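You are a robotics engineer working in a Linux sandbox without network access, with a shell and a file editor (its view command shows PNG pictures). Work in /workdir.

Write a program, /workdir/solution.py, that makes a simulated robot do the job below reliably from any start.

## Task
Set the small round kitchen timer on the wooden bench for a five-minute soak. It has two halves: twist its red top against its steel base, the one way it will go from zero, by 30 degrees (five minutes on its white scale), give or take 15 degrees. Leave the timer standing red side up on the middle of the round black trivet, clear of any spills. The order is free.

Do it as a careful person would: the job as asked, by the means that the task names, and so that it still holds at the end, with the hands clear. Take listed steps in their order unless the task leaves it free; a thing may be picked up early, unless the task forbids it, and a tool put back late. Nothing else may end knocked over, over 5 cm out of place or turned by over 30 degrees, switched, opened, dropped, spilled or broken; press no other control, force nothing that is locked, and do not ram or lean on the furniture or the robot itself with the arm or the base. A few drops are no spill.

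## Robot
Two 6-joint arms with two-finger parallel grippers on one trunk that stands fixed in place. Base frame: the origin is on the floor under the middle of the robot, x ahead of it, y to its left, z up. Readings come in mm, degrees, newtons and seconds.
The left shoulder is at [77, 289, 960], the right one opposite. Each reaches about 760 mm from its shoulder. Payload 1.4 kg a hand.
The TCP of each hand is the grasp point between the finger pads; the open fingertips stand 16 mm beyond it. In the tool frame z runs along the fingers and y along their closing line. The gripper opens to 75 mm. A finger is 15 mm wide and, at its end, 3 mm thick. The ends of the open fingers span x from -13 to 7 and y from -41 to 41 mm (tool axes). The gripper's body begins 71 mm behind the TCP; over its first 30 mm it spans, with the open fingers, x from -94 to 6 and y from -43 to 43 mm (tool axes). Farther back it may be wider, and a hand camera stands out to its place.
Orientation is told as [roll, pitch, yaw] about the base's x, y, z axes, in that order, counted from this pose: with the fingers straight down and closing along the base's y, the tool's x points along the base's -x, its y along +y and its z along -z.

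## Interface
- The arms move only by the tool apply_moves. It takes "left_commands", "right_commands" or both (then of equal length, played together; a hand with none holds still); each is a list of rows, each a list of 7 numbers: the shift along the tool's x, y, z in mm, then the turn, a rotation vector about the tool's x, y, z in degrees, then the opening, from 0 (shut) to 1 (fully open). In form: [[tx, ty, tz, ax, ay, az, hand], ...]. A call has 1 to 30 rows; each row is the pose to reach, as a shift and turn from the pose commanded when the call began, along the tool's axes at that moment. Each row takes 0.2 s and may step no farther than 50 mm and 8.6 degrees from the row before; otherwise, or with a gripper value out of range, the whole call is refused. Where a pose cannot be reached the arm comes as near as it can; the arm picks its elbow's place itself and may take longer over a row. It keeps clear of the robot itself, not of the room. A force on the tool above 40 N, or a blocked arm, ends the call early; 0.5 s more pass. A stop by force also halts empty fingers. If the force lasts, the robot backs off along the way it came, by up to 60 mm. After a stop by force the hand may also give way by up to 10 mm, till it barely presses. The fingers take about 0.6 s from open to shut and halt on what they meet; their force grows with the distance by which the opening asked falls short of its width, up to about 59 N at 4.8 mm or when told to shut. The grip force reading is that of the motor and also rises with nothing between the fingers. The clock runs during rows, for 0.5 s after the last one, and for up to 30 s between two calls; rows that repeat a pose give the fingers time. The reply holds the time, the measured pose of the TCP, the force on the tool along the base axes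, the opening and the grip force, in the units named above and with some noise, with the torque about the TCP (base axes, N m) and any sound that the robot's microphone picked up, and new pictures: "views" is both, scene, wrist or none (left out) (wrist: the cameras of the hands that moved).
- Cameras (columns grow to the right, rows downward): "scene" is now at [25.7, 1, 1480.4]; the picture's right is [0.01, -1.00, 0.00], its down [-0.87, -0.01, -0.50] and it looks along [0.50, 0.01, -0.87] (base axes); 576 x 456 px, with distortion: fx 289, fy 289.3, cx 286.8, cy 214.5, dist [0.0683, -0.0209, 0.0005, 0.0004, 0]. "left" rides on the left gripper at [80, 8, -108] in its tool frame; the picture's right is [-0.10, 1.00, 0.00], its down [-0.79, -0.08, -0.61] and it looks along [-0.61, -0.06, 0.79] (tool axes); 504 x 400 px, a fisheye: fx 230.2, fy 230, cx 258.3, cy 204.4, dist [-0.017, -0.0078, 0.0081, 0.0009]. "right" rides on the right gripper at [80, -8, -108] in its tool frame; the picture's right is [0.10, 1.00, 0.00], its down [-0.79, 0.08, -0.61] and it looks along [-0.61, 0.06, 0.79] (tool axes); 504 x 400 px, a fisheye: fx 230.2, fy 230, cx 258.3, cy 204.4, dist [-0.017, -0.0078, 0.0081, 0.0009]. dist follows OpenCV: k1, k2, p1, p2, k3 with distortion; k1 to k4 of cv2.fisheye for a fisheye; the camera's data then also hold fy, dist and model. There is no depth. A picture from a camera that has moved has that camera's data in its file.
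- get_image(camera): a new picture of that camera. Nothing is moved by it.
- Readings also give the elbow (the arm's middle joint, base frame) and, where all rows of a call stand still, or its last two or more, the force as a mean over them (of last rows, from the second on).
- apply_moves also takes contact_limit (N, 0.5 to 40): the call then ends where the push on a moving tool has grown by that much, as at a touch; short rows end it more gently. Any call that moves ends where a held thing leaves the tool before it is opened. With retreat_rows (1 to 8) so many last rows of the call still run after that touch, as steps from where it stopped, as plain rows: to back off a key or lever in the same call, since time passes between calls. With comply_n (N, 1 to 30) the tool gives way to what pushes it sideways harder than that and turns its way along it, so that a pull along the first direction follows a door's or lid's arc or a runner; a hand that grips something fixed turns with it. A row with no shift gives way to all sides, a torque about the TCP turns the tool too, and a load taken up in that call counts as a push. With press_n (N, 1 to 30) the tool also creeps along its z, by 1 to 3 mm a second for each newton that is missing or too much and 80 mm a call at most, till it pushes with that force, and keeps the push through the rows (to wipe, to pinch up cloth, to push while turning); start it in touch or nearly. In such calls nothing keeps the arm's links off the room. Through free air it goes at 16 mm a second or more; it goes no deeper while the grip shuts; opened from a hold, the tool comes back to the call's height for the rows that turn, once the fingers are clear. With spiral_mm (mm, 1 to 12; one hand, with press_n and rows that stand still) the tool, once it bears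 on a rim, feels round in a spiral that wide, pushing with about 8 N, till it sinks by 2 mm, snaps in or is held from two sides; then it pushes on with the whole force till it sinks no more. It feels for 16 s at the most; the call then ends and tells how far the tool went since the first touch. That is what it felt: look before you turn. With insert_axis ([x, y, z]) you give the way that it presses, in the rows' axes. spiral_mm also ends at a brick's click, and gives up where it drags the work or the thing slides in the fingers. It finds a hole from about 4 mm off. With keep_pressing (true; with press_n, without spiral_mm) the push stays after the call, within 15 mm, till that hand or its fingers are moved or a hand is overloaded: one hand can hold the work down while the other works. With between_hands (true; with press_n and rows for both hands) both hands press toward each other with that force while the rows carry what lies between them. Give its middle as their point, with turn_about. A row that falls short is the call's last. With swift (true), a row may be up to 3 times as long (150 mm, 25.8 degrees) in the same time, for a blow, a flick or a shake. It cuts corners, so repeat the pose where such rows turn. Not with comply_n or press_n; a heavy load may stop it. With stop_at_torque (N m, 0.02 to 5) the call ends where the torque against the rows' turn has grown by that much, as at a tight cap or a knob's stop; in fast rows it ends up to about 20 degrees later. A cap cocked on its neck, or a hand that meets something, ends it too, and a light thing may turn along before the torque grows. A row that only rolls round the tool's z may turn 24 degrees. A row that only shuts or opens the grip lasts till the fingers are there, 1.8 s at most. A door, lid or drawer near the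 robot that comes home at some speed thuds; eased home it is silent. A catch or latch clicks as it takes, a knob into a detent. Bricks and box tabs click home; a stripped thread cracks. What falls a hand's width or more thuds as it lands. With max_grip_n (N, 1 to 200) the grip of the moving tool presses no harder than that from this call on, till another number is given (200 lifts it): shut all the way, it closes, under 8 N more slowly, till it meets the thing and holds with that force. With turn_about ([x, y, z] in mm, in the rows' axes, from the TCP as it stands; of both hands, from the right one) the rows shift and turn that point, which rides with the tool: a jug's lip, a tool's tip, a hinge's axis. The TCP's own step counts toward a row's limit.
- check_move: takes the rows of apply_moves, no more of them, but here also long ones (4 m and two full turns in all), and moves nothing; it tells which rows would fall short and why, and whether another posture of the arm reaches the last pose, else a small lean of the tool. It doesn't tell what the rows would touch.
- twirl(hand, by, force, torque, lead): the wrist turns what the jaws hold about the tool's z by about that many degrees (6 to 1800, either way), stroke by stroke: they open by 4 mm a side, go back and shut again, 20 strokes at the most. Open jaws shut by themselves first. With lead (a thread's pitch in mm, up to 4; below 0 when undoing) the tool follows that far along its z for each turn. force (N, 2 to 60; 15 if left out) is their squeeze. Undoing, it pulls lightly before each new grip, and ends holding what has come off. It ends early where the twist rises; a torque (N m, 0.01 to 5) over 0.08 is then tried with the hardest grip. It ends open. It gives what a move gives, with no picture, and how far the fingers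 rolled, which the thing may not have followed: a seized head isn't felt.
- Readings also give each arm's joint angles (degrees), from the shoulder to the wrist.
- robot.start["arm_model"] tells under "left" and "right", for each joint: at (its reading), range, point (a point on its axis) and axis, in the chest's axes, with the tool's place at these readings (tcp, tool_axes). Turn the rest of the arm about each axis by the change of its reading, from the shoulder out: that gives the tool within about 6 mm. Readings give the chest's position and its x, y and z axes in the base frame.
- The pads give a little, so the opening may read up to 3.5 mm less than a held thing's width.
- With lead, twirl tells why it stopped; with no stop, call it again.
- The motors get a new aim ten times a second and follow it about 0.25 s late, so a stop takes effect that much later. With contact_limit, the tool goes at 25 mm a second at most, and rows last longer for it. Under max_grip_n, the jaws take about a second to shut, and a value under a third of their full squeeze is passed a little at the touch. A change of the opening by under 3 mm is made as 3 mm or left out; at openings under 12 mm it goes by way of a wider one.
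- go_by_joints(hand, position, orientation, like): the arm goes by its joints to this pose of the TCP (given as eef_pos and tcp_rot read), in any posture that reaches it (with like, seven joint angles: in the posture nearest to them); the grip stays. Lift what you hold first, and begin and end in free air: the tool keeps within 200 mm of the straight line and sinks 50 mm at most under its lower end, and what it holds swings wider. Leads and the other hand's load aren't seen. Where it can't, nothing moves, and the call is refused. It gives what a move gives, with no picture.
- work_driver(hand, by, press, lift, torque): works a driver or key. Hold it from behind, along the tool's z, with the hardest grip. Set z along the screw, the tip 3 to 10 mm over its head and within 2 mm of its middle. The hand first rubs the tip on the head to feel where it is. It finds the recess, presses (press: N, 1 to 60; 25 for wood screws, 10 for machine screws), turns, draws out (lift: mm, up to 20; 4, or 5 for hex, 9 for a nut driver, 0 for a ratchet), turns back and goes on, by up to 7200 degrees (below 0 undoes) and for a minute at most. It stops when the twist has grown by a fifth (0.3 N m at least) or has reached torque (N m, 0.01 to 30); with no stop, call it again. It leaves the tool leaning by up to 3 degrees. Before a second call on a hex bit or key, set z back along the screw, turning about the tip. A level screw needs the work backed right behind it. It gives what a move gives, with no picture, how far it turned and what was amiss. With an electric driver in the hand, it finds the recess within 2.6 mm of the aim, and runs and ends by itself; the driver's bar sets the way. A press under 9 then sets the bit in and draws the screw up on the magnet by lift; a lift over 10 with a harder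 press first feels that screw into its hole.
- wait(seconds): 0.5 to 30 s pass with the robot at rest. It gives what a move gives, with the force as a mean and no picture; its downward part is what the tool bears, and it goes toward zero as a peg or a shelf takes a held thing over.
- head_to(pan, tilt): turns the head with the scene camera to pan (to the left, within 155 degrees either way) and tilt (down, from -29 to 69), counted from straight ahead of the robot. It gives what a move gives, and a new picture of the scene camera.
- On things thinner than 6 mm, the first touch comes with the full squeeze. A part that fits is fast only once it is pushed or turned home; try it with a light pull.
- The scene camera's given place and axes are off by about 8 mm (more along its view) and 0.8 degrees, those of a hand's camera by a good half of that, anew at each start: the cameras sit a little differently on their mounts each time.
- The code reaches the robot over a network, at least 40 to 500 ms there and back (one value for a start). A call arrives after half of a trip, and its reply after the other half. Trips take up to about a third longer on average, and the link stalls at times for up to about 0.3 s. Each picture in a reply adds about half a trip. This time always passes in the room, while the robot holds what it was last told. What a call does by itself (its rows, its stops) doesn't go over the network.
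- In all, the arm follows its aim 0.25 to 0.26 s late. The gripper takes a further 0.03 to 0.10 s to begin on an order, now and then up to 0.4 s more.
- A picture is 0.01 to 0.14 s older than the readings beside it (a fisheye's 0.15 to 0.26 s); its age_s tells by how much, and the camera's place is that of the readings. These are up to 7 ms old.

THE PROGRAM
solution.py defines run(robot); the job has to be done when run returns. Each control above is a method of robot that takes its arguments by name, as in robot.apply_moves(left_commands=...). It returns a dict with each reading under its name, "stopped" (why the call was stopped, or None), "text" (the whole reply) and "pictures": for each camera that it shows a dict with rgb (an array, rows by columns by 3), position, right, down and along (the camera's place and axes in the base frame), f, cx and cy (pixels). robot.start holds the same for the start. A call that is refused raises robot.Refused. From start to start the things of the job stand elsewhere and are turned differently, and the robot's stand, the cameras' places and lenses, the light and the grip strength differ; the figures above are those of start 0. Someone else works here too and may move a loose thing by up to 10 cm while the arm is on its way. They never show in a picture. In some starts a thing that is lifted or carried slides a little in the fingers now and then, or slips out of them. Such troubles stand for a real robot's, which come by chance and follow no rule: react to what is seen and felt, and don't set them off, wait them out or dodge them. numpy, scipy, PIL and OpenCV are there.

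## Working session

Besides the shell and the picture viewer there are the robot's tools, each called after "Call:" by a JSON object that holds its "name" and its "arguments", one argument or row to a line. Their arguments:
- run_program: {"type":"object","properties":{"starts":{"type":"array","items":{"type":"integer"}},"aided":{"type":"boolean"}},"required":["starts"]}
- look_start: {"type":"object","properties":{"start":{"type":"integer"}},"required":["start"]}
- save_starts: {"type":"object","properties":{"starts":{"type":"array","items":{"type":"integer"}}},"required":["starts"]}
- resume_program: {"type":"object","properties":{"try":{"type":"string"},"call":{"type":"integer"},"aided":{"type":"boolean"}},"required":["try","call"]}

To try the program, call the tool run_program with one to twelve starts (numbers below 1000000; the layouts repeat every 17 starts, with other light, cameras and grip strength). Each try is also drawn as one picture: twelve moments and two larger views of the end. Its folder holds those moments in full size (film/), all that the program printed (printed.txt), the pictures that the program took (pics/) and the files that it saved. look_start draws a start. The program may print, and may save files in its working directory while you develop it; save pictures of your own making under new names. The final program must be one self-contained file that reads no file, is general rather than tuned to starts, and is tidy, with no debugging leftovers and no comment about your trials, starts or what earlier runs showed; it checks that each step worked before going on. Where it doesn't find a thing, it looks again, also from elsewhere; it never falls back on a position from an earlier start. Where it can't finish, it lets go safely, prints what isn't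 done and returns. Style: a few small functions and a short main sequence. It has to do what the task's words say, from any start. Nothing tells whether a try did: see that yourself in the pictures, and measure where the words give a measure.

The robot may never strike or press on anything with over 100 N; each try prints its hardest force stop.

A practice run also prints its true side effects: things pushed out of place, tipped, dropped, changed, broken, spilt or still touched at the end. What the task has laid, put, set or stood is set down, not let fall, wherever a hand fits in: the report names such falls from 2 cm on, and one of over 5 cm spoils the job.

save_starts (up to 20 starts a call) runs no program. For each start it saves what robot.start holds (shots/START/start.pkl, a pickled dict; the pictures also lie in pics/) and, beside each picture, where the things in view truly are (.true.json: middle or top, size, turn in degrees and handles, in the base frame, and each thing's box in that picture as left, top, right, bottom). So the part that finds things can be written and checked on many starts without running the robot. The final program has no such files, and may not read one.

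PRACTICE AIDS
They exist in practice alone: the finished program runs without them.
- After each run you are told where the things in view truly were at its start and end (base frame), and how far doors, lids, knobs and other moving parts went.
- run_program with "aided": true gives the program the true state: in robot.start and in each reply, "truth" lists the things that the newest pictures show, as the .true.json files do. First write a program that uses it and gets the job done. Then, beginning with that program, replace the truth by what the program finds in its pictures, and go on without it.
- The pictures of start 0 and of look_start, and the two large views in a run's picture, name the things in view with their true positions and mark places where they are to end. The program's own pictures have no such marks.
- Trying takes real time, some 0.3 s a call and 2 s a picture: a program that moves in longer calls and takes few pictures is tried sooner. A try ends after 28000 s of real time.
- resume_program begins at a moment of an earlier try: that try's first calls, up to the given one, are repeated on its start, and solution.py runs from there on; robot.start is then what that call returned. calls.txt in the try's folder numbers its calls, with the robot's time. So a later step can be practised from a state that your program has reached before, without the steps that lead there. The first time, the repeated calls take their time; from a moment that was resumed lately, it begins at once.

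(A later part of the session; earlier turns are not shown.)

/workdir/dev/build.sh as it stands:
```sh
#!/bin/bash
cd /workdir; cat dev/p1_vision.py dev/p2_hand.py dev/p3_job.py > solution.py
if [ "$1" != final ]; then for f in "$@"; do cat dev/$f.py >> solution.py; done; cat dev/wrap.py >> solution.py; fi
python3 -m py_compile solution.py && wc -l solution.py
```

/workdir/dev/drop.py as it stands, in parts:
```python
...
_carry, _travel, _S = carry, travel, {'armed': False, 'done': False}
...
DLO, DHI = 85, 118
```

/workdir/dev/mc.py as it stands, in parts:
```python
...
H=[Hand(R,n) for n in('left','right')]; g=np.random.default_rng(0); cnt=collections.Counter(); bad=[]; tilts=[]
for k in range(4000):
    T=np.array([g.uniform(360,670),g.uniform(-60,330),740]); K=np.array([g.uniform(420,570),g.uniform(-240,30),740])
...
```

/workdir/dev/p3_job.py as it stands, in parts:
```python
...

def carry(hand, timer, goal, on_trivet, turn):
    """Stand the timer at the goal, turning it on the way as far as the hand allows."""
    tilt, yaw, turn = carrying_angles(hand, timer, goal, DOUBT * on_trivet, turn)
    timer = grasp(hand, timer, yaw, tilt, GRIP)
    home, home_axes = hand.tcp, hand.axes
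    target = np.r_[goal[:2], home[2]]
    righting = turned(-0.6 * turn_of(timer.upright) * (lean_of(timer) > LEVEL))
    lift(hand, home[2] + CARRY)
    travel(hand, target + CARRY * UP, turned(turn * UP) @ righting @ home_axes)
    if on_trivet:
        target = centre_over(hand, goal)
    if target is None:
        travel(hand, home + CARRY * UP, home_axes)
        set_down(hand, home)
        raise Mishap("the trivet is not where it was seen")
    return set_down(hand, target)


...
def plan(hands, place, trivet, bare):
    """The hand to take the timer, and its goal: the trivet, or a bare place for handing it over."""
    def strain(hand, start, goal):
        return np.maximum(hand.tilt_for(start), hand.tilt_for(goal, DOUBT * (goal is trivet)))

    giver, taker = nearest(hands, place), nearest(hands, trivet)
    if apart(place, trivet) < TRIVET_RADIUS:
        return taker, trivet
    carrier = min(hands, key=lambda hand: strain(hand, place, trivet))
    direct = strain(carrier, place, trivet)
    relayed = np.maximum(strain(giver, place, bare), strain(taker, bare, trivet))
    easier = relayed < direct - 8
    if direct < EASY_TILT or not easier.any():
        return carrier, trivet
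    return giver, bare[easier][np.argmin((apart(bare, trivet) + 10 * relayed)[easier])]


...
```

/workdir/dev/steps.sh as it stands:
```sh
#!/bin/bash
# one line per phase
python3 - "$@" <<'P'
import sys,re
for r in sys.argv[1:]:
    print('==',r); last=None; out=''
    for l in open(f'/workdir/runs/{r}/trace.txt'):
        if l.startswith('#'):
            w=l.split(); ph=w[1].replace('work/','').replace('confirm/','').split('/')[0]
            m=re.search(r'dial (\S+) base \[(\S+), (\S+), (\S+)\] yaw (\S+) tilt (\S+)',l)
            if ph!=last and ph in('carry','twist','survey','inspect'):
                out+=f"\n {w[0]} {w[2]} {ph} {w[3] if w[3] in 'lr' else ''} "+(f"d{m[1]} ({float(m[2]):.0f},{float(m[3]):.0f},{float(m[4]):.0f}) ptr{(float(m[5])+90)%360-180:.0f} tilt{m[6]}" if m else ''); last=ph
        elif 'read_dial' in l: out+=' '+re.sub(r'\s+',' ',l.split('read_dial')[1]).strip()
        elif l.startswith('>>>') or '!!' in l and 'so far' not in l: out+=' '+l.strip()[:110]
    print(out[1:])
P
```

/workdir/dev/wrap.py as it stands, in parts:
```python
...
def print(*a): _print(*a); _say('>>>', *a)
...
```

```bash
cd /workdir; sed -i 's/easier = relayed < direct - 8/easier = relayed < direct - 6/' dev/p3_job.py; sed -i 's/range(4000)/range(12000)/' dev/mc.py; python3 dev/mc.py; cat dev/drop.py; dev/build.sh final; sed -n '1,275p' solution.py
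```

```text
Counter({'ok1': 6398, 'ok2': 3345, 'ok3': 6, 'loop': 4}) [27. 37. 43. 48. 54.]
('loop', array([666.,  11.]), array([ 558., -172.]), array([-2., 17.]))
('loop', array([652.,  22.]), array([ 536., -212.]), array([-3.,  3.]))
('loop', array([667.,  34.]), array([ 525., -212.]), array([14., -9.]))
('loop', array([558., 103.]), array([563., -76.]), array([  7., -10.]))


# ======== development: let the timer fall near the trivet's rim once
_carry, _travel, _S = carry, travel, {'armed': False, 'done': False}
def carry(hand, timer, pointer, goal, reader, trivet):
    _S['armed'] = goal is trivet and not _S['done']; _S['trivet'] = trivet
    return _carry(hand, timer, pointer, goal, reader, trivet)
def travel(hand, point, axes):
    if not _S['armed']: return _travel(hand, point, axes)
    _S['armed'], _S['done'] = False, True
    rng = np.random.default_rng(int(abs(hand.robot.start['left_eef_pos'][0] * 1000 + hand.robot.start['right_eef_pos'][1] * 10)))
    d = rng.uniform(DLO, DHI); way = unit((hand.tcp - point) * [1, 1, 0])
    _travel(hand, point + way * (d + 45), hand.axes)
    t = find_timer(hand.view()); k = sight_trivet(hand, t, _S['trivet']) if t else None
    if k: way = unit((t.foot - k.foot) * [1, 1, 0]); left = apart(t.foot, k.foot) - d
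    else: left = 45
    n = 3; rows = [np.r_[hand.aim_axes.T @ (-way * left * (i + 1) / n), 0, 0, 0, float(i + 1 >= n)].tolist() for i in range(n + 1)]
    print('drop at', round(d))
    hand.note(hand.robot.apply_moves(**{hand.name + '_commands': rows}, views='none'))
    hand.aim = hand.aim - way * left * (n + 1) / n; hand.opening = 1.0
    raise Mishap('dropped on purpose')
DLO, DHI = 85, 118
707 solution.py
"""Stand the kitchen timer on the middle of the trivet and set it to five minutes.

The timer is carried low to the trivet, by way of a bare place on the bench if it has to change
hands. There one hand takes the red top, presses the steel base down so that it stays put, and
twists. Place and setting are then read from the hand's picture, and corrected if need be.
Lengths are in mm and angles in degrees, in the robot's base frame.
"""
from collections import namedtuple

import cv2
import numpy as np
from scipy.ndimage import gaussian_filter1d, map_coordinates
from scipy.optimize import least_squares
from scipy.spatial.transform import Rotation

BENCH = 740.0                       # height of the bench top
TIMER_RADIUS = 31.0
CAP = [(31, 49), (29.5, 54), (27, 56), (15, 60.9), (0, 62)]     # (radius, height) of the red top
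POINTER_HEIGHTS = np.arange(26.0, 32.0)                         # the red mark on the steel base
NUMERAL_HEIGHTS = np.arange(42.0, 47.1, 0.5)                    # one numeral every 60 degrees
TRIVET_RADIUS, TRIVET_HEIGHT = 90.0, 18.0
RIM = [(90, 10), (90, 18)]          # (radius, height) of the trivet's rim

UP = np.array([0.0, 0.0, 1.0])
Body = namedtuple("Body", "foot upright")       # middle of a thing's underside, and its lean


class Mishap(Exception):
    """A step did not work out: the hands withdraw and the bench is looked over anew."""


# ---------------------------------------------------------------- geometry

def unit(v):
    return v / np.linalg.norm(v, axis=-1, keepdims=True)


def wrap(angle):
    return (angle + 180) % 360 - 180


def bearing(v):
    return np.degrees(np.arctan2(v[1], v[0]))


def heading(angle):
    angle = np.radians(angle)
    return np.stack([np.cos(angle), np.sin(angle), np.zeros_like(angle)], axis=-1)


def apart(a, b):
    """Distance across the bench."""
    return np.linalg.norm((a - b)[..., :2], axis=-1)


def turned(vector):
    return Rotation.from_rotvec(vector, degrees=True).as_matrix()


def turn_of(matrix):
    return Rotation.from_matrix(matrix).as_rotvec(degrees=True)


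def along(body, height):
    return body.foot + height * body.upright[:, 2]


def lean_of(body):
    return np.linalg.norm(turn_of(body.upright)[:2])


def surface(body, profile):
    """Points on a round thing of this profile."""
    ring = heading(np.arange(0, 360, 5.0))
    return body.foot + np.vstack([r * ring + z * UP for r, z in profile]) @ body.upright.T


def grid(xs, ys, zs):
    return np.stack(np.meshgrid(xs, ys, zs), axis=-1).reshape(-1, 3)


# ---------------------------------------------------------------- seeing

class View:
    """A picture together with its camera's place and lens."""

    def __init__(self, picture, shift=0.0):
        self.rgb = picture["rgb"].astype(np.float32)
        self.origin = np.asarray(picture["position"]) + shift
        self.axes = np.column_stack([picture[key] for key in ("right", "down", "along")])
        self.focal = np.array([picture["f"], picture["fy"]])
        self.centre = np.array([picture["cx"], picture["cy"]])
        fisheye, k = picture["model"] == "fisheye", np.asarray(picture["dist"])
        self.angles = np.linspace(0, 1.5 if fisheye else 1.0, 400)
        t, k = (self.angles, k) if fisheye else (np.tan(self.angles), k[[0, 1, 4]])
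        self.radii = t * np.polyval([*k[::-1], 1], t * t)

    def pixels(self, points):
        v = (points - self.origin) @ self.axes
        angle = np.arctan2(np.linalg.norm(v[..., :2], axis=-1), v[..., 2])
        radius = np.interp(angle, self.angles, self.radii)
        return self.centre + self.focal * radius[..., None] * unit(v[..., :2] + 1e-9)

    def rays(self, pixels):
        m = (pixels - self.centre) / self.focal + 1e-9
        angle = np.interp(np.linalg.norm(m, axis=-1), self.radii, self.angles)[..., None]
        return np.concatenate([np.sin(angle) * unit(m), np.cos(angle)], axis=-1) @ self.axes.T

    def blank_out(self, points):
        """Make the part of the picture that these points span count as unknown."""
        cv2.fillConvexPoly(self.rgb, cv2.convexHull(np.int32(self.pixels(points))), [np.nan] * 3)

    def redness(self):
        """About 0 on wood and grey and over 1 on red, whatever the colour cast."""
        r, g, b = np.log(cv2.GaussianBlur(self.rgb, (0, 0), 0.7) + 10).transpose(2, 0, 1)
        hue, warmth, lit = r - 2 * g + b, r - g, g > np.median(g)
        return np.minimum(hue - np.median(hue[lit]), 1.5 * (warmth - np.median(warmth[lit])))


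def sample(image, pixels):
    """The image's values at these pixels; not a number outside it."""
    return map_coordinates(image, [pixels[..., 1], pixels[..., 0]], order=1, cval=np.nan)


def edge_near(image, pixels, reach, least):
    """Where the image falls most steeply outwards, near the convex outline of these pixels."""
    hull = cv2.convexHull(pixels.astype(np.float32))[:, 0]
    hull = np.vstack([hull, hull[:1]])
    length = np.r_[0, np.cumsum(np.linalg.norm(np.diff(hull, axis=0), axis=1))]
    stations = np.linspace(0, length[-1], 90, endpoint=False)
    points = np.column_stack([np.interp(stations, length, hull[:, k]) for k in (0, 1)])
    normals = unit(np.roll(points, -2, 0) - np.roll(points, 2, 0))[:, ::-1] * [1, -1]
    steps = np.arange(-reach, reach + 0.1, 0.25)
    values = sample(image, points[:, None] + steps[:, None] * normals[:, None])
    fall = np.nan_to_num(-4 * gaussian_filter1d(values, 3, order=1, mode="nearest"))
    return (points + steps[fall.argmax(1), None] * normals)[fall.max(1) > least]


def fit_outline(view, edge, profile, guess):
    """The pose at which a round thing shows this edge, and the number of points that agree.

    Stray points may lie inside the outline (a sheen) or outside it (a thing behind it).
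    """
    rays = view.rays(edge)
    middle = unit(guess.foot + profile[0][1] * UP - view.origin)
    across = unit(np.cross(middle, view.axes[:, 0]))
    frame = np.column_stack([across, np.cross(middle, across), middle])
    sides = heading(np.arange(0, 360, 3.0))[:, :2].T
    height_weight = np.sum((guess.foot - view.origin) ** 2) / 4e5   # size tells little from afar

    def extents(directions):
        local = directions @ frame
        return local[:, :2] / np.maximum(local[:, 2:], 1e-3) @ sides

    def body(x):
        return Body(guess.foot + x[:3], turned([x[3], x[4], 0]) @ guess.upright)

    def misses(x):
        outline = extents(surface(body(x), profile) - view.origin).max(0)
        return (seen - outline).max(1) * view.focal[0]

    def residuals(x, outer, inner):
        miss = misses(x)
        scale = np.where(miss > 0, outer, inner)
        softened = scale * np.sign(miss) * np.sqrt(np.log1p((miss / scale) ** 2))
        return np.r_[softened, height_weight * (guess.foot[2] + x[2] - BENCH), x[3:] / 3]

    def fit(*scales):
        x = np.zeros(5)
        for stage in (scales, (0.6, 0.6)):
            x = least_squares(residuals, x, args=stage, ftol=1e-3, max_nfev=20).x
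        return body(x), np.sum(np.abs(misses(x)) < 1.0)

    seen = extents(rays)
    return max(fit(3.0, 0.9), fit(0.9, 3.0), key=lambda result: result[1])


def find_timer(view):
    """The timer, told by the size, height and shape of its red top; None if it is not seen."""
    mask = cv2.morphologyEx(np.uint8(view.redness() > 0.45), cv2.MORPH_OPEN, np.ones((3, 3)))
    red = view.rgb[..., 0] - 1.25 * view.rgb[..., 1]
    best, most = None, 42
    for blob in cv2.findContours(mask, cv2.RETR_EXTERNAL, cv2.CHAIN_APPROX_NONE)[0]:
        if cv2.contourArea(blob) < 50:
            continue
        rays = view.rays(blob[:, 0])
        middle = unit(rays.mean(0))
        distance = TIMER_RADIUS / np.linalg.norm(np.cross(rays, middle), axis=1).max()
        foot = view.origin + distance * middle - CAP[1][1] * UP
        if abs(foot[2] - BENCH - 15) > 30 + 0.2 * distance:
            continue
        edge = edge_near(red, blob[:, 0], 4, 5)
        if len(edge) > most:
            timer, agree = fit_outline(view, edge, CAP, Body(foot, np.eye(3)))
            on_bench = 280 < timer.foot[0] < 800 and abs(timer.foot[1]) < 550
            if agree > most and on_bench and lean_of(timer) < 45:
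                best, most = timer, agree
    return best


def fit_rim(view, dark, trivet):
    """Draw a guess of the trivet to the edge of the dark disc; also tell how many points agree."""
    distance = np.linalg.norm(trivet.foot - view.origin)
    for reach in (20, 10, 4, 0):
        outline = view.pixels(surface(trivet, RIM))
        edge = edge_near(dark, outline, 3 + reach * view.focal[0] / distance, 0.04)
        if len(edge) < 20:
            return trivet, 0
        trivet, agree = fit_outline(view, edge, RIM, trivet)
    return trivet, agree * (lean_of(trivet) < 14)


def find_trivet(view, places, least, upright=np.eye(3)):
    """The trivet, a dark disc with warm wood round it, near one of these places, or None."""
    wood = cv2.GaussianBlur(view.rgb[..., 0] - 0.7 * view.rgb[..., 2], (0, 0), 0.7)
    wood /= np.nanpercentile(wood, 90)
    ring = heading(np.arange(0, 360, 12.0))
    rings = np.array([r * ring for r in TRIVET_RADIUS + np.array([-12, -4, 10, 20])])
    rings = (rings + TRIVET_HEIGHT * UP) @ upright.T
    values = sample(wood, view.pixels(places[:, None, None] + rings))
    score = np.nan_to_num(values[:, 2:].min(1) - values[:, :2].max(1)).clip(0, 0.4).sum(1)
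    fits = []
    for _ in range(4):
        place = places[score.argmax()]
        score[np.linalg.norm(places - place, axis=1) < 19] = 0
        fits.append(fit_rim(view, -wood, Body(place, upright)))
    trivet, agree = max(fits, key=lambda fit: fit[1])
    return trivet if agree > least else None


def bare_places(view, timer, trivet):
    """Places on the bench with only wood round them, as told by the colour beside the trivet."""
    def colours(points):
        r, g, b = (np.log(sample(layer, view.pixels(points)) + 10) for layer in layers)
        return np.stack([r, r - g, g - b], axis=-1)

    layers = cv2.split(cv2.GaussianBlur(view.rgb, (0, 0), 1.0))
    ring = heading(np.arange(0, 360, 15.0))
    wood = np.nanmedian(colours(trivet.foot + (TRIVET_RADIUS + 30) * ring), axis=0)
    places = trivet.foot * [1, 0, 0] + grid(range(-20, 61, 10), range(-350, 351, 10), BENCH)
    discs = places[:, None] + np.vstack([radius * ring for radius in (12, 28, 44, 60, 75)])
    wooden = np.all(np.abs(colours(discs) - wood) < [0.55, 0.12, 0.15], axis=-1)
    passing = np.cross(unit(discs - view.origin), along(timer, 31) - view.origin)
    bare = np.all(wooden | (np.linalg.norm(passing, axis=-1) < 55), axis=1)
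    return places[bare & (apart(places, trivet.foot) > TRIVET_RADIUS + 85)]


def standing_place(view, timer, trivet):
    """Where a timer seen from afar stands: on the trivet if it is in line with it, else as seen."""
    sight = along(timer, CAP[1][1]) - view.origin
    raised = timer.foot + sight * (BENCH + TRIVET_HEIGHT - timer.foot[2]) / sight[2]
    return raised if apart(raised, trivet.foot) < TRIVET_RADIUS else timer.foot


def read_dial(view, timer):
    """The way the pointer faces and the angle that it shows on the scale; None if it is hidden."""
    towards = timer.upright.T @ (view.origin - timer.foot)
    half = np.degrees(np.arccos(TIMER_RADIUS / max(apart(towards, 0), 50))) - 15
    angles = bearing(towards) + np.arange(-half, half)

    def around(image, heights):
        wall = TIMER_RADIUS * heading(angles) + heights[:, None, None] * UP
        return sample(image, view.pixels(timer.foot + wall @ timer.upright.T)).mean(0)

    red, white = around(view.redness(), POINTER_HEIGHTS), around(view.rgb[..., 1], NUMERAL_HEIGHTS)
    if np.isnan(red + white).any() or red.max() - np.median(red) < 0.2:
        return None
    pointer = angles[gaussian_filter1d(red, 1.5).argmax()]
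    paper = cv2.morphologyEx(white[None], cv2.MORPH_CLOSE, np.ones((1, 25)))[0]
    ink = (0.92 - white / paper).clip(0)
    phase = np.degrees(np.angle(np.sum(ink * np.exp(6j * np.radians(angles))))) / 6
    if ink.sum() < 0.5:
        return None
    return pointer, (pointer - phase + 7) % 60 - 7
```

```bash
cd /workdir; sed -i 's/easier = relayed < direct - 6/easier = relayed < direct - 7/' dev/p3_job.py; python3 - <<'P'
p='/workdir/dev/drop.py'; s=open(p).read()
a=s.index('def carry('); b=s.index('def travel')
s=s[:a]+'''def carry(hand, timer, goal, on_trivet, turn):
    _S['armed'] = on_trivet and not _S['done']; _S['trivet'] = goal
    return _carry(hand, timer, goal, on_trivet, turn)
'''+s[b:]
s=s.replace('DLO, DHI = 85, 118','DLO, DHI = 85, 112')
open(p,'w').write(s)
P
dev/build.sh drop
```

```text
777 solution.py
```

Call:
{"name": "run_program", "arguments": {
  "starts": [30,33,36,40,44,45],
  "aided": true
}}

```text
start 30: the program ran to its end; ended at 183 s after 85 calls; force stops 0; side effects: timer tipped; picture: runs/023_start30/film.png
truly, at the start (base frame, mm): dial middle [558.0, -19.0, 788.0], turned to 0.0 degrees (shut 0.0, open 355.0); kitchen timer middle [558.0, -19.0, 757.0], turned -25.0 degrees; trivet top [553.0, -224.0, 758.0], turned -176.0 degrees; trivet middle [553.0, -224.0, 749.0], turned -176.0 degrees
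truly, at the end (base frame, mm): dial middle [503.0, -46.0, 771.0], turned to 1.0 degrees (shut 0.0, open 355.0); kitchen timer middle [515.0, -74.0, 771.0], turned 23.0 degrees; trivet top [553.0, -224.0, 758.0], turned -176.0 degrees; trivet middle [553.0, -224.0, 749.0], turned -176.0 degrees
truly, parts that move: dial turns from 0 (shut) to 355 (open) degrees: 0 at the start, 0 to 1.1 on the way, 1 at the end
Trouble: the timer is not between the fingers
drop at 95
Trouble: dropped on purpose
Trouble: the timer is not where it was seen
Trouble: the timer is not where it was seen
Trouble: the timer is not where it was seen
Trouble: the timer is not where it was seen
Trouble: the timer is not where it was seen
Trouble: the timer is not where it was seen
Trouble: the timer is not where it was seen
Trouble: the timer is not where it was seen
Not done: the timer is not seen to be set or placed.

start 33: the program ran to its end; ended at 187 s after 97 calls; force stops 0; side effects: none; picture: runs/023_start33/film.png
truly, at the start (base frame, mm): dial middle [486.0, 108.0, 788.0], turned to 0.0 degrees (shut 0.0, open 355.0); kitchen timer middle [486.0, 108.0, 757.0], turned 129.0 degrees; trivet top [517.0, -138.0, 758.0], turned -160.0 degrees; trivet middle [517.0, -138.0, 749.0], turned -160.0 degrees
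truly, at the end (base frame, mm): dial middle [522.0, -140.0, 806.0], turned to 31.4 degrees (shut 0.0, open 355.0); kitchen timer middle [522.0, -140.0, 775.0], turned -152.0 degrees; trivet top [517.0, -138.0, 758.0], turned -160.0 degrees; trivet middle [517.0, -138.0, 749.0], turned -160.0 degrees
truly, parts that move: dial turns from 0 (shut) to 355 (open) degrees: 0 at the start, 0 to 33.6 on the way, 31.4 at the end
drop at 97
Trouble: dropped on purpose
Trouble: the timer is not between the fingers
The timer is set to five minutes and stands on the middle of the trivet.

start 36: the program ran to its end; ended at 121 s after 64 calls; force stops 0; side effects: none; picture: runs/023_start36/film.png
truly, at the start (base frame, mm): dial middle [523.0, 65.0, 788.0], turned to 0.0 degrees (shut 0.0, open 355.0); kitchen timer middle [523.0, 65.0, 757.0], turned -103.0 degrees; trivet top [485.0, -115.0, 758.0], turned -148.0 degrees; trivet middle [485.0, -115.0, 749.0], turned -148.0 degrees
truly, at the end (base frame, mm): dial middle [479.0, -114.0, 806.0], turned to 31.1 degrees (shut 0.0, open 355.0); kitchen timer middle [479.0, -114.0, 775.0], turned -68.0 degrees; trivet top [485.0, -115.0, 758.0], turned -148.0 degrees; trivet middle [485.0, -115.0, 749.0], turned -148.0 degrees
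truly, parts that move: dial turns from 0 (shut) to 355 (open) degrees: 0 at the start, 0 to 32.2 on the way, 31.1 at the end
drop at 91
Trouble: dropped on purpose
The timer is set to five minutes and stands on the middle of the trivet.

start 40: the program ran to its end; ended at 217 s after 97 calls; force stops 0; side effects: timer tipped; kitchen timer was let fall 3 cm into its place; picture: runs/023_start40/film.png
truly, at the start (base frame, mm): dial middle [469.0, 175.0, 788.0], turned to 0.0 degrees (shut 0.0, open 355.0); kitchen timer middle [469.0, 175.0, 757.0], turned -49.0 degrees; trivet top [527.0, -54.0, 758.0], turned 178.0 degrees; trivet middle [527.0, -54.0, 749.0], turned 178.0 degrees
truly, at the end (base frame, mm): dial middle [445.0, 103.0, 771.0], turned to 0.0 degrees (shut 0.0, open 355.0); kitchen timer middle [464.0, 79.0, 771.0], turned -143.0 degrees; trivet top [527.0, -54.0, 758.0], turned 178.0 degrees
truly, parts that move: dial turns from 0 (shut) to 355 (open) degrees: 0 at the start, 0 to 0.1 on the way, 0 at the end
drop at 93
Trouble: dropped on purpose
Trouble: the timer is not where it was seen
Trouble: the timer is not where it was seen
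Trouble: the timer is not where it was seen
Trouble: the timer is not where it was seen
Trouble: the timer is not where it was seen
Trouble: the timer is not where it was seen
Trouble: the timer is not where it was seen
Trouble: the timer is not where it was seen
Trouble: the timer is not where it was seen
Not done: the timer is not seen to be set or placed.

start 44: the program ran to its end; ended at 159 s after 72 calls; force stops 0; side effects: none; picture: runs/023_start44/film.png
truly, at the start (base frame, mm): dial middle [424.0, 128.0, 788.0], turned to 0.0 degrees (shut 0.0, open 355.0); kitchen timer middle [424.0, 128.0, 757.0], turned -161.0 degrees; trivet top [443.0, -83.0, 758.0], turned -118.0 degrees; trivet middle [443.0, -83.0, 749.0], turned -118.0 degrees; ladle middle [790.0, -70.0, 784.0], turned -178.0 degrees; measuring jug middle [730.0, 260.0, 812.0], turned -90.0 degrees; hydrometer middle [775.0, 32.0, 747.0], turned 90.0 degrees
truly, at the end (base frame, mm): dial middle [452.0, -75.0, 806.0], turned to 30.3 degrees (shut 0.0, open 355.0); kitchen timer middle [452.0, -75.0, 775.0], turned -170.0 degrees; trivet top [443.0, -83.0, 758.0], turned -118.0 degrees; trivet middle [443.0, -83.0, 749.0], turned -118.0 degrees
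truly, parts that move: dial turns from 0 (shut) to 355 (open) degrees: 0 at the start, 0 to 33 on the way, 30.3 at the end
drop at 98
Trouble: dropped on purpose
The timer is set to five minutes and stands on the middle of the trivet.

start 45: the program ran to its end; ended at 234 s after 104 calls; force stops 0; side effects: timer tipped; picture: runs/023_start45/film.png
truly, at the start (base frame, mm): dial middle [623.0, 30.0, 788.0], turned to 0.0 degrees (shut 0.0, open 355.0); kitchen timer middle [623.0, 30.0, 757.0], turned -28.0 degrees; trivet top [498.0, -148.0, 758.0], turned -149.0 degrees; trivet middle [498.0, -148.0, 749.0], turned -149.0 degrees; ladle middle [840.0, -170.0, 784.0], turned -178.0 degrees
truly, at the end (base frame, mm): dial middle [562.0, 29.0, 771.0], turned to 1.0 degrees (shut 0.0, open 355.0); kitchen timer middle [558.0, -1.0, 771.0], turned -9.0 degrees; trivet top [498.0, -148.0, 758.0], turned -149.0 degrees; trivet middle [498.0, -148.0, 749.0], turned -149.0 degrees
truly, parts that move: dial turns from 0 (shut) to 355 (open) degrees: 0 at the start, 0 to 1.5 on the way, 1 at the end
drop at 101
Trouble: dropped on purpose
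Trouble: the timer cannot be found
Trouble: the timer cannot be found
Trouble: the timer cannot be found
Trouble: the timer cannot be found
Trouble: the timer cannot be found
Trouble: the timer cannot be found
Trouble: the timer cannot be found
Trouble: the timer cannot be found
Trouble: the timer cannot be found
Not done: the timer is not seen to be set or placed.
```

```bash
cd /workdir; cat > dev/sl.py <<'P'
import re,glob,numpy as np
n=0; runs=0; ds=[]
for f in sorted(glob.glob('runs/0*/trace.txt')):
    if int(f[5:8])<9 or f[5:8] in('016',): continue
    L=[l for l in open(f) if l.startswith('#')]; txt=open(f).read(); K=re.search(r' K\[(\S+), (\S+)\]',txt)
    if not K: continue
    K=np.array([float(K[1]),float(K[2])]); runs+=1; t0=None
    for i,l in enumerate(L):
        if 'grasp/set_opening' in l: t0=float(l.split()[2][1:]); p0=re.search(r' p\[([^\]]*)\]',l)[1].split()
        if 'left the tool' in l:
            m=re.search(r'base \[(\S+), (\S+), (\S+)\] yaw \S+ tilt (\S+)',L[min(i+2,len(L)-1)]); 
            if not m: continue
            T=np.array([float(m[1]),float(m[2])]); d=np.linalg.norm(T-K); ds.append(d)
            print(f[5:-10],l.split()[1].replace('work/',''),'held %.1fs'%(float(l.split()[2][1:])-t0),'moved %.0f'%np.linalg.norm(T-np.array(p0[:2],float)),'to trivet %.0f'%d,'tilt',m[4])
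print(runs,'runs',len(ds),'slips')
P
python3 dev/sl.py | cut -c1-120
```

```text
009_start3 carry/travel held 6.1s moved 84 to trivet 227 tilt 0
009_start5 carry/travel held 5.4s moved 57 to trivet 274 tilt 0
009_start8 carry/travel held 5.6s moved 71 to trivet 138 tilt 0
010_start15 survey/park/let_go held 2.0s moved 14 to trivet 197 tilt 0
010_start4 carry/carry/travel/travel held 5.9s moved 112 to trivet 48 tilt 0
011_start17 carry/lift held 4.0s moved 11 to trivet 169 tilt 0
011_start17 survey/park/let_go held 4.6s moved 11 to trivet 169 tilt 0
011_start22 carry/travel held 5.5s moved 27 to trivet 306 tilt 0
011_start28 carry/travel held 7.5s moved 73 to trivet 174 tilt 0
011_start28 carry/set_down held 16.3s moved 199 to trivet 3 tilt 0
012_start14 carry/set_down held 9.8s moved 8 to trivet 7 tilt 0
012_start2 carry/lift held 3.5s moved 15 to trivet 195 tilt 0
012_start2 carry/travel held 4.3s moved 27 to trivet 167 tilt 0
012_start2 carry/lift held 3.7s moved 13 to trivet 1 tilt 0
012_start6 carry/lift held 4.5s moved 16 to trivet 6 tilt 0
012_start6 carry/lift held 4.9s moved 17 to trivet 1 tilt 0
018_start29 carry/travel held 5.1s moved 33 to trivet 221 tilt 0
018_start34 carry/lift held 3.1s moved 11 to trivet 192 tilt 0
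018_start35 carry/lift held 4.3s moved 13 to trivet 222 tilt 0
018_start37 carry/travel held 3.6s moved 13 to trivet 300 tilt 0
018_start39 carry/travel held 5.1s moved 18 to trivet 312 tilt 0
021_start34 carry/lift held 2.5s moved 12 to trivet 194 tilt 0
021_start34 carry/travel held 6.4s moved 88 to trivet 108 tilt 25
022_start49 carry/lift held 3.0s moved 18 to trivet 196 tilt 0
022_start50 carry/lift held 4.1s moved 20 to trivet 17 tilt 0
023_start30 carry/carry/lift held 3.7s moved 24 to trivet 193 tilt 0
023_start33 carry/carry/lift held 3.5s moved 7 to trivet 131 tilt 0
83 runs 27 slips
```

```bash
cd /workdir; dev/steps.sh 023_start40 | head -8 | cut -c1-200; sed -n '15,32p' runs/023_start40/calls.txt | cut -c1-120; python3 - <<'P'
import pickle
log=pickle.load(open('/workdir/runs/023_start40/log.pkl','rb'))
for i,l in enumerate(log[:34]):
    if 'scene' in l[2].get('pictures',{}): print(i,[o for o in l[2]['truth'] if o['name'] in('dial','kitchen timer')])
P
```

```text
== 023_start40
 #1 t2.2 survey l d0.0 (469,175,757) ptr-139 tilt0
 #4 t11.3 inspect r d0.0 (469,175,757) ptr-139 tilt0 [-142. -0.7]
 #8 t17.0 carry r d0.0 (469,175,757) ptr-139 tilt0 >>> drop at 93 >>> Trouble: dropped on purpose
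 #22 t37.4 survey r d0.0 (464,79,771) ptr127 tilt90
 #31 t57.0 inspect r d0.0 (464,79,771) ptr127 tilt90 >>> Trouble: the timer is not where it was seen
 #33 t63.1 survey r d0.0 (464,79,771) ptr127 tilt90
 #39 t76.4 inspect r d0.0 (464,79,771) ptr127 tilt90 >>> Trouble: the timer is not where it was seen
15 27.7 s apply_moves
16 29.1 s apply_moves
17 30.6 s apply_moves
18 31.4 s apply_moves
19 32.8 s apply_moves
20 34.6 s apply_moves
21 36.5 s apply_moves
22 37.4 s apply_moves
23 38.2 s apply_moves
24 39.6 s apply_moves
25 43.6 s apply_moves
26 44.7 s head_to
27 46.3 s head_to
28 48.0 s head_to
29 50.3 s apply_moves
30 52.7 s apply_moves
31 57.0 s apply_moves
32 58.8 s apply_moves
0 [{'name': 'dial', 'centre': [469.0, 175.0, 788.0], 'moves': 'turns', 'axis': [0.0, 0.0, -1.0], 'pivot': [469.0, 175.0, 779.0], 'now': 0.0, 'shut_open': [0.0, 355.0]}, {'name': 'kitchen timer', 'centre': [469.0, 175.0, 757.0], 'size': [62.0, 62.0, 34.0], 'yaw': -49.0, 'tilt': 0, 'foot_top_z': [740.0, 774.0]}]
3 [{'name': 'dial', 'centre': [469.0, 175.0, 788.0], 'moves': 'turns', 'axis': [0.0, 0.0, -1.0], 'pivot': [469.0, 175.0, 779.0], 'now': 0.0, 'shut_open': [0.0, 355.0]}, {'name': 'kitchen timer', 'centre': [469.0, 175.0, 757.0], 'size': [62.0, 62.0, 34.0], 'yaw': -49.0, 'tilt': 0, 'foot_top_z': [740.0, 774.0]}]
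26 [{'name': 'dial', 'centre': [445.0, 103.0, 771.0], 'moves': 'turns', 'axis': [0.61, -0.79, 0.0], 'pivot': [450.0, 96.0, 771.0], 'now': 0.0, 'shut_open': [0.0, 355.0]}, {'name': 'kitchen timer', 'centre': [464.0, 79.0, 771.0], 'size': [62.0, 62.0, 34.0], 'yaw': -143.0, 'tilt': 90, 'foot_top_z': [738.0, 804.0]}]
27 [{'name': 'dial', 'centre': [445.0, 103.0, 771.0], 'moves': 'turns', 'axis': [0.61, -0.79, 0.0], 'pivot': [450.0, 96.0, 771.0], 'now': 0.0, 'shut_open': [0.0, 355.0]}, {'name': 'kitchen timer', 'centre': [464.0, 79.0, 771.0], 'size': [62.0, 62.0, 34.0], 'yaw': -143.0, 'tilt': 90, 'foot_top_z': [738.0, 804.0]}]
28 [{'name': 'dial', 'centre': [445.0, 103.0, 771.0], 'moves': 'turns', 'axis': [0.61, -0.79, 0.0], 'pivot': [450.0, 96.0, 771.0], 'now': 0.0, 'shut_open': [0.0, 355.0]}, {'name': 'kitchen timer', 'centre': [464.0, 79.0, 771.0], 'size': [62.0, 62.0, 34.0], 'yaw': -143.0, 'tilt': 90, 'foot_top_z': [738.0, 804.0]}]
```

```bash
cd /workdir && cat dev/build.sh && dev/build.sh final && wc -l solution.py && awk 'length>100' solution.py | head && cat solution.py | sed -n 1,330p
```

```text
#!/bin/bash
cd /workdir; cat dev/p1_vision.py dev/p2_hand.py dev/p3_job.py > solution.py
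if [ "$1" != final ]; then for f in "$@"; do cat dev/$f.py >> solution.py; done; cat dev/wrap.py >> solution.py; fi
python3 -m py_compile solution.py && wc -l solution.py
707 solution.py
707 solution.py
"""Stand the kitchen timer on the middle of the trivet and set it to five minutes.

The timer is carried low to the trivet, by way of a bare place on the bench if it has to change
hands. There one hand takes the red top, presses the steel base down so that it stays put, and
twists. Place and setting are then read from the hand's picture, and corrected if need be.
Lengths are in mm and angles in degrees, in the robot's base frame.
"""
from collections import namedtuple

import cv2
import numpy as np
from scipy.ndimage import gaussian_filter1d, map_coordinates
from scipy.optimize import least_squares
from scipy.spatial.transform import Rotation

BENCH = 740.0                       # height of the bench top
TIMER_RADIUS = 31.0
CAP = [(31, 49), (29.5, 54), (27, 56), (15, 60.9), (0, 62)]     # (radius, height) of the red top
POINTER_HEIGHTS = np.arange(26.0, 32.0)                         # the red mark on the steel base
NUMERAL_HEIGHTS = np.arange(42.0, 47.1, 0.5)                    # one numeral every 60 degrees
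TRIVET_RADIUS, TRIVET_HEIGHT = 90.0, 18.0
RIM = [(90, 10), (90, 18)]          # (radius, height) of the trivet's rim

UP = np.array([0.0, 0.0, 1.0])
Body = namedtuple("Body", "foot upright")       # middle of a thing's underside, and its lean


class Mishap(Exception):
    """A step did not work out: the hands withdraw and the bench is looked over anew."""


# ---------------------------------------------------------------- geometry

def unit(v):
    return v / np.linalg.norm(v, axis=-1, keepdims=True)


def wrap(angle):
    return (angle + 180) % 360 - 180


def bearing(v):
    return np.degrees(np.arctan2(v[1], v[0]))


def heading(angle):
    angle = np.radians(angle)
    return np.stack([np.cos(angle), np.sin(angle), np.zeros_like(angle)], axis=-1)


def apart(a, b):
    """Distance across the bench."""
    return np.linalg.norm((a - b)[..., :2], axis=-1)


def turned(vector):
    return Rotation.from_rotvec(vector, degrees=True).as_matrix()


def turn_of(matrix):
    return Rotation.from_matrix(matrix).as_rotvec(degrees=True)


def along(body, height):
    return body.foot + height * body.upright[:, 2]


def lean_of(body):
    return np.linalg.norm(turn_of(body.upright)[:2])


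def surface(body, profile):
    """Points on a round thing of this profile."""
    ring = heading(np.arange(0, 360, 5.0))
    return body.foot + np.vstack([r * ring + z * UP for r, z in profile]) @ body.upright.T


def grid(xs, ys, zs):
    return np.stack(np.meshgrid(xs, ys, zs), axis=-1).reshape(-1, 3)


# ---------------------------------------------------------------- seeing

class View:
    """A picture together with its camera's place and lens."""

    def __init__(self, picture, shift=0.0):
        self.rgb = picture["rgb"].astype(np.float32)
        self.origin = np.asarray(picture["position"]) + shift
        self.axes = np.column_stack([picture[key] for key in ("right", "down", "along")])
        self.focal = np.array([picture["f"], picture["fy"]])
        self.centre = np.array([picture["cx"], picture["cy"]])
        fisheye, k = picture["model"] == "fisheye", np.asarray(picture["dist"])
        self.angles = np.linspace(0, 1.5 if fisheye else 1.0, 400)
        t, k = (self.angles, k) if fisheye else (np.tan(self.angles), k[[0, 1, 4]])
        self.radii = t * np.polyval([*k[::-1], 1], t * t)

    def pixels(self, points):
        v = (points - self.origin) @ self.axes
        angle = np.arctan2(np.linalg.norm(v[..., :2], axis=-1), v[..., 2])
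        radius = np.interp(angle, self.angles, self.radii)
        return self.centre + self.focal * radius[..., None] * unit(v[..., :2] + 1e-9)

    def rays(self, pixels):
        m = (pixels - self.centre) / self.focal + 1e-9
        angle = np.interp(np.linalg.norm(m, axis=-1), self.radii, self.angles)[..., None]
        return np.concatenate([np.sin(angle) * unit(m), np.cos(angle)], axis=-1) @ self.axes.T

    def blank_out(self, points):
        """Make the part of the picture that these points span count as unknown."""
        cv2.fillConvexPoly(self.rgb, cv2.convexHull(np.int32(self.pixels(points))), [np.nan] * 3)

    def redness(self):
        """About 0 on wood and grey and over 1 on red, whatever the colour cast."""
        r, g, b = np.log(cv2.GaussianBlur(self.rgb, (0, 0), 0.7) + 10).transpose(2, 0, 1)
        hue, warmth, lit = r - 2 * g + b, r - g, g > np.median(g)
        return np.minimum(hue - np.median(hue[lit]), 1.5 * (warmth - np.median(warmth[lit])))


def sample(image, pixels):
    """The image's values at these pixels; not a number outside it."""
    return map_coordinates(image, [pixels[..., 1], pixels[..., 0]], order=1, cval=np.nan)


def edge_near(image, pixels, reach, least):
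    """Where the image falls most steeply outwards, near the convex outline of these pixels."""
    hull = cv2.convexHull(pixels.astype(np.float32))[:, 0]
    hull = np.vstack([hull, hull[:1]])
    length = np.r_[0, np.cumsum(np.linalg.norm(np.diff(hull, axis=0), axis=1))]
    stations = np.linspace(0, length[-1], 90, endpoint=False)
    points = np.column_stack([np.interp(stations, length, hull[:, k]) for k in (0, 1)])
    normals = unit(np.roll(points, -2, 0) - np.roll(points, 2, 0))[:, ::-1] * [1, -1]
    steps = np.arange(-reach, reach + 0.1, 0.25)
    values = sample(image, points[:, None] + steps[:, None] * normals[:, None])
    fall = np.nan_to_num(-4 * gaussian_filter1d(values, 3, order=1, mode="nearest"))
    return (points + steps[fall.argmax(1), None] * normals)[fall.max(1) > least]


def fit_outline(view, edge, profile, guess):
    """The pose at which a round thing shows this edge, and the number of points that agree.

    Stray points may lie inside the outline (a sheen) or outside it (a thing behind it).
    """
    rays = view.rays(edge)
    middle = unit(guess.foot + profile[0][1] * UP - view.origin)
    across = unit(np.cross(middle, view.axes[:, 0]))
    frame = np.column_stack([across, np.cross(middle, across), middle])
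    sides = heading(np.arange(0, 360, 3.0))[:, :2].T
    height_weight = np.sum((guess.foot - view.origin) ** 2) / 4e5   # size tells little from afar

    def extents(directions):
        local = directions @ frame
        return local[:, :2] / np.maximum(local[:, 2:], 1e-3) @ sides

    def body(x):
        return Body(guess.foot + x[:3], turned([x[3], x[4], 0]) @ guess.upright)

    def misses(x):
        outline = extents(surface(body(x), profile) - view.origin).max(0)
        return (seen - outline).max(1) * view.focal[0]

    def residuals(x, outer, inner):
        miss = misses(x)
        scale = np.where(miss > 0, outer, inner)
        softened = scale * np.sign(miss) * np.sqrt(np.log1p((miss / scale) ** 2))
        return np.r_[softened, height_weight * (guess.foot[2] + x[2] - BENCH), x[3:] / 3]

    def fit(*scales):
        x = np.zeros(5)
        for stage in (scales, (0.6, 0.6)):
            x = least_squares(residuals, x, args=stage, ftol=1e-3, max_nfev=20).x
        return body(x), np.sum(np.abs(misses(x)) < 1.0)

    seen = extents(rays)
    return max(fit(3.0, 0.9), fit(0.9, 3.0), key=lambda result: result[1])


def find_timer(view):
    """The timer, told by the size, height and shape of its red top; None if it is not seen."""
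    mask = cv2.morphologyEx(np.uint8(view.redness() > 0.45), cv2.MORPH_OPEN, np.ones((3, 3)))
    red = view.rgb[..., 0] - 1.25 * view.rgb[..., 1]
    best, most = None, 42
    for blob in cv2.findContours(mask, cv2.RETR_EXTERNAL, cv2.CHAIN_APPROX_NONE)[0]:
        if cv2.contourArea(blob) < 50:
            continue
        rays = view.rays(blob[:, 0])
        middle = unit(rays.mean(0))
        distance = TIMER_RADIUS / np.linalg.norm(np.cross(rays, middle), axis=1).max()
        foot = view.origin + distance * middle - CAP[1][1] * UP
        if abs(foot[2] - BENCH - 15) > 30 + 0.2 * distance:
            continue
        edge = edge_near(red, blob[:, 0], 4, 5)
        if len(edge) > most:
            timer, agree = fit_outline(view, edge, CAP, Body(foot, np.eye(3)))
            on_bench = 280 < timer.foot[0] < 800 and abs(timer.foot[1]) < 550
            if agree > most and on_bench and lean_of(timer) < 45:
                best, most = timer, agree
    return best


def fit_rim(view, dark, trivet):
    """Draw a guess of the trivet to the edge of the dark disc; also tell how many points agree."""
    distance = np.linalg.norm(trivet.foot - view.origin)
    for reach in (20, 10, 4, 0):
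        outline = view.pixels(surface(trivet, RIM))
        edge = edge_near(dark, outline, 3 + reach * view.focal[0] / distance, 0.04)
        if len(edge) < 20:
            return trivet, 0
        trivet, agree = fit_outline(view, edge, RIM, trivet)
    return trivet, agree * (lean_of(trivet) < 14)


def find_trivet(view, places, least, upright=np.eye(3)):
    """The trivet, a dark disc with warm wood round it, near one of these places, or None."""
    wood = cv2.GaussianBlur(view.rgb[..., 0] - 0.7 * view.rgb[..., 2], (0, 0), 0.7)
    wood /= np.nanpercentile(wood, 90)
    ring = heading(np.arange(0, 360, 12.0))
    rings = np.array([r * ring for r in TRIVET_RADIUS + np.array([-12, -4, 10, 20])])
    rings = (rings + TRIVET_HEIGHT * UP) @ upright.T
    values = sample(wood, view.pixels(places[:, None, None] + rings))
    score = np.nan_to_num(values[:, 2:].min(1) - values[:, :2].max(1)).clip(0, 0.4).sum(1)
    fits = []
    for _ in range(4):
        place = places[score.argmax()]
        score[np.linalg.norm(places - place, axis=1) < 19] = 0
        fits.append(fit_rim(view, -wood, Body(place, upright)))
    trivet, agree = max(fits, key=lambda fit: fit[1])
    return trivet if agree > least else None


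def bare_places(view, timer, trivet):
    """Places on the bench with only wood round them, as told by the colour beside the trivet."""
    def colours(points):
        r, g, b = (np.log(sample(layer, view.pixels(points)) + 10) for layer in layers)
        return np.stack([r, r - g, g - b], axis=-1)

    layers = cv2.split(cv2.GaussianBlur(view.rgb, (0, 0), 1.0))
    ring = heading(np.arange(0, 360, 15.0))
    wood = np.nanmedian(colours(trivet.foot + (TRIVET_RADIUS + 30) * ring), axis=0)
    places = trivet.foot * [1, 0, 0] + grid(range(-20, 61, 10), range(-350, 351, 10), BENCH)
    discs = places[:, None] + np.vstack([radius * ring for radius in (12, 28, 44, 60, 75)])
    wooden = np.all(np.abs(colours(discs) - wood) < [0.55, 0.12, 0.15], axis=-1)
    passing = np.cross(unit(discs - view.origin), along(timer, 31) - view.origin)
    bare = np.all(wooden | (np.linalg.norm(passing, axis=-1) < 55), axis=1)
    return places[bare & (apart(places, trivet.foot) > TRIVET_RADIUS + 85)]


def standing_place(view, timer, trivet):
    """Where a timer seen from afar stands: on the trivet if it is in line with it, else as seen."""
    sight = along(timer, CAP[1][1]) - view.origin
    raised = timer.foot + sight * (BENCH + TRIVET_HEIGHT - timer.foot[2]) / sight[2]
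    return raised if apart(raised, trivet.foot) < TRIVET_RADIUS else timer.foot


def read_dial(view, timer):
    """The way the pointer faces and the angle that it shows on the scale; None if it is hidden."""
    towards = timer.upright.T @ (view.origin - timer.foot)
    half = np.degrees(np.arccos(TIMER_RADIUS / max(apart(towards, 0), 50))) - 15
    angles = bearing(towards) + np.arange(-half, half)

    def around(image, heights):
        wall = TIMER_RADIUS * heading(angles) + heights[:, None, None] * UP
        return sample(image, view.pixels(timer.foot + wall @ timer.upright.T)).mean(0)

    red, white = around(view.redness(), POINTER_HEIGHTS), around(view.rgb[..., 1], NUMERAL_HEIGHTS)
    if np.isnan(red + white).any() or red.max() - np.median(red) < 0.2:
        return None
    pointer = angles[gaussian_filter1d(red, 1.5).argmax()]
    paper = cv2.morphologyEx(white[None], cv2.MORPH_CLOSE, np.ones((1, 25)))[0]
    ink = (0.92 - white / paper).clip(0)
    phase = np.degrees(np.angle(np.sum(ink * np.exp(6j * np.radians(angles))))) / 6
    if ink.sum() < 0.5:
        return None
    return pointer, (pointer - phase + 7) % 60 - 7


# ---------------------------------------------------------------- the hands

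FINGERS_DOWN = np.diag([-1.0, 1.0, -1.0])
FINGERTIP = np.array([7.0, 0.0, 16.0])          # tool frame, between the open fingers' corners
FINGER_GAP = 75.0
UPRIGHT_REACH, REACH_PER_TILT = 455.0, 4.3      # from the shoulder, at the height of the bench
JOINT_STIFFNESS = np.array([80, 80, 80, 80, 10, 10, 10.0])      # N m per radian
MOST_BEND = 7.0                                 # a joint that gives more counts as blocked


def posture(yaw, tilt, axis=UP):
    """Tool axes with the fingers tilted towards the bearing `yaw`, closing across `axis`."""
    roll = -np.degrees(np.arctan2(axis @ heading(yaw + 90), axis[2]))
    return turned(yaw * UP) @ turned([roll, 0, 0]) @ turned([0, -tilt, 0]) @ FINGERS_DOWN


def swing(need, tilt):
    """How far a hand of this tilt can turn aside where its reach alone needs that much tilt."""
    return min(np.degrees(np.arccos(np.clip((need + 3) / tilt, 0, 1))), 58)


def finger_corner(patch, outwards, downwards):
    """Inner edge and tip of the dark finger in a patch, or None if it does not stand out."""
    level = (np.percentile(patch[downwards > 20], 20) + np.median(patch[downwards < 20])) / 2
    labels = cv2.connectedComponents(np.uint8(patch < level))[1]
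    finger = labels == np.bincount(labels[-1], weights=labels[-1] > 0).argmax()
    top = finger.any(1).argmax()
    inner = outwards[finger[top + 24:top + 80].argmax(1)]
    wedge = top > 0 and len(inner) > 40 and 320 < finger[top:top + 24].sum() < 700
    clean = wedge and inner.std() < 0.7 and inner.min() > outwards[0]
    return (np.median(inner), downwards[top]) if clean else None


class Hand:
    """One arm: its readings, the pose last commanded, and its camera."""

    def __init__(self, robot, name):
        self.robot, self.name = robot, name
        self.model = robot.start["arm_model"][name]
        self.shoulder = np.array(self.model["point"][0]) + robot.start["chest position"]
        self.note(robot.start)
        self.aim, self.aim_axes, self.opening = self.tcp, self.axes, 1.0
        self.brightest, self.camera_shift = 0.0, None
        self.calibrate()

    def note(self, reply):
        self.reply = reply
        self.tcp = np.array(reply[f"{self.name}_eef_pos"])
        turn = Rotation.from_euler("xyz", reply[f"{self.name}_tcp_rot"], degrees=True)
        self.axes = turn.as_matrix() @ FINGERS_DOWN

    def facing(self, place):
        return bearing(place - self.shoulder)
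```

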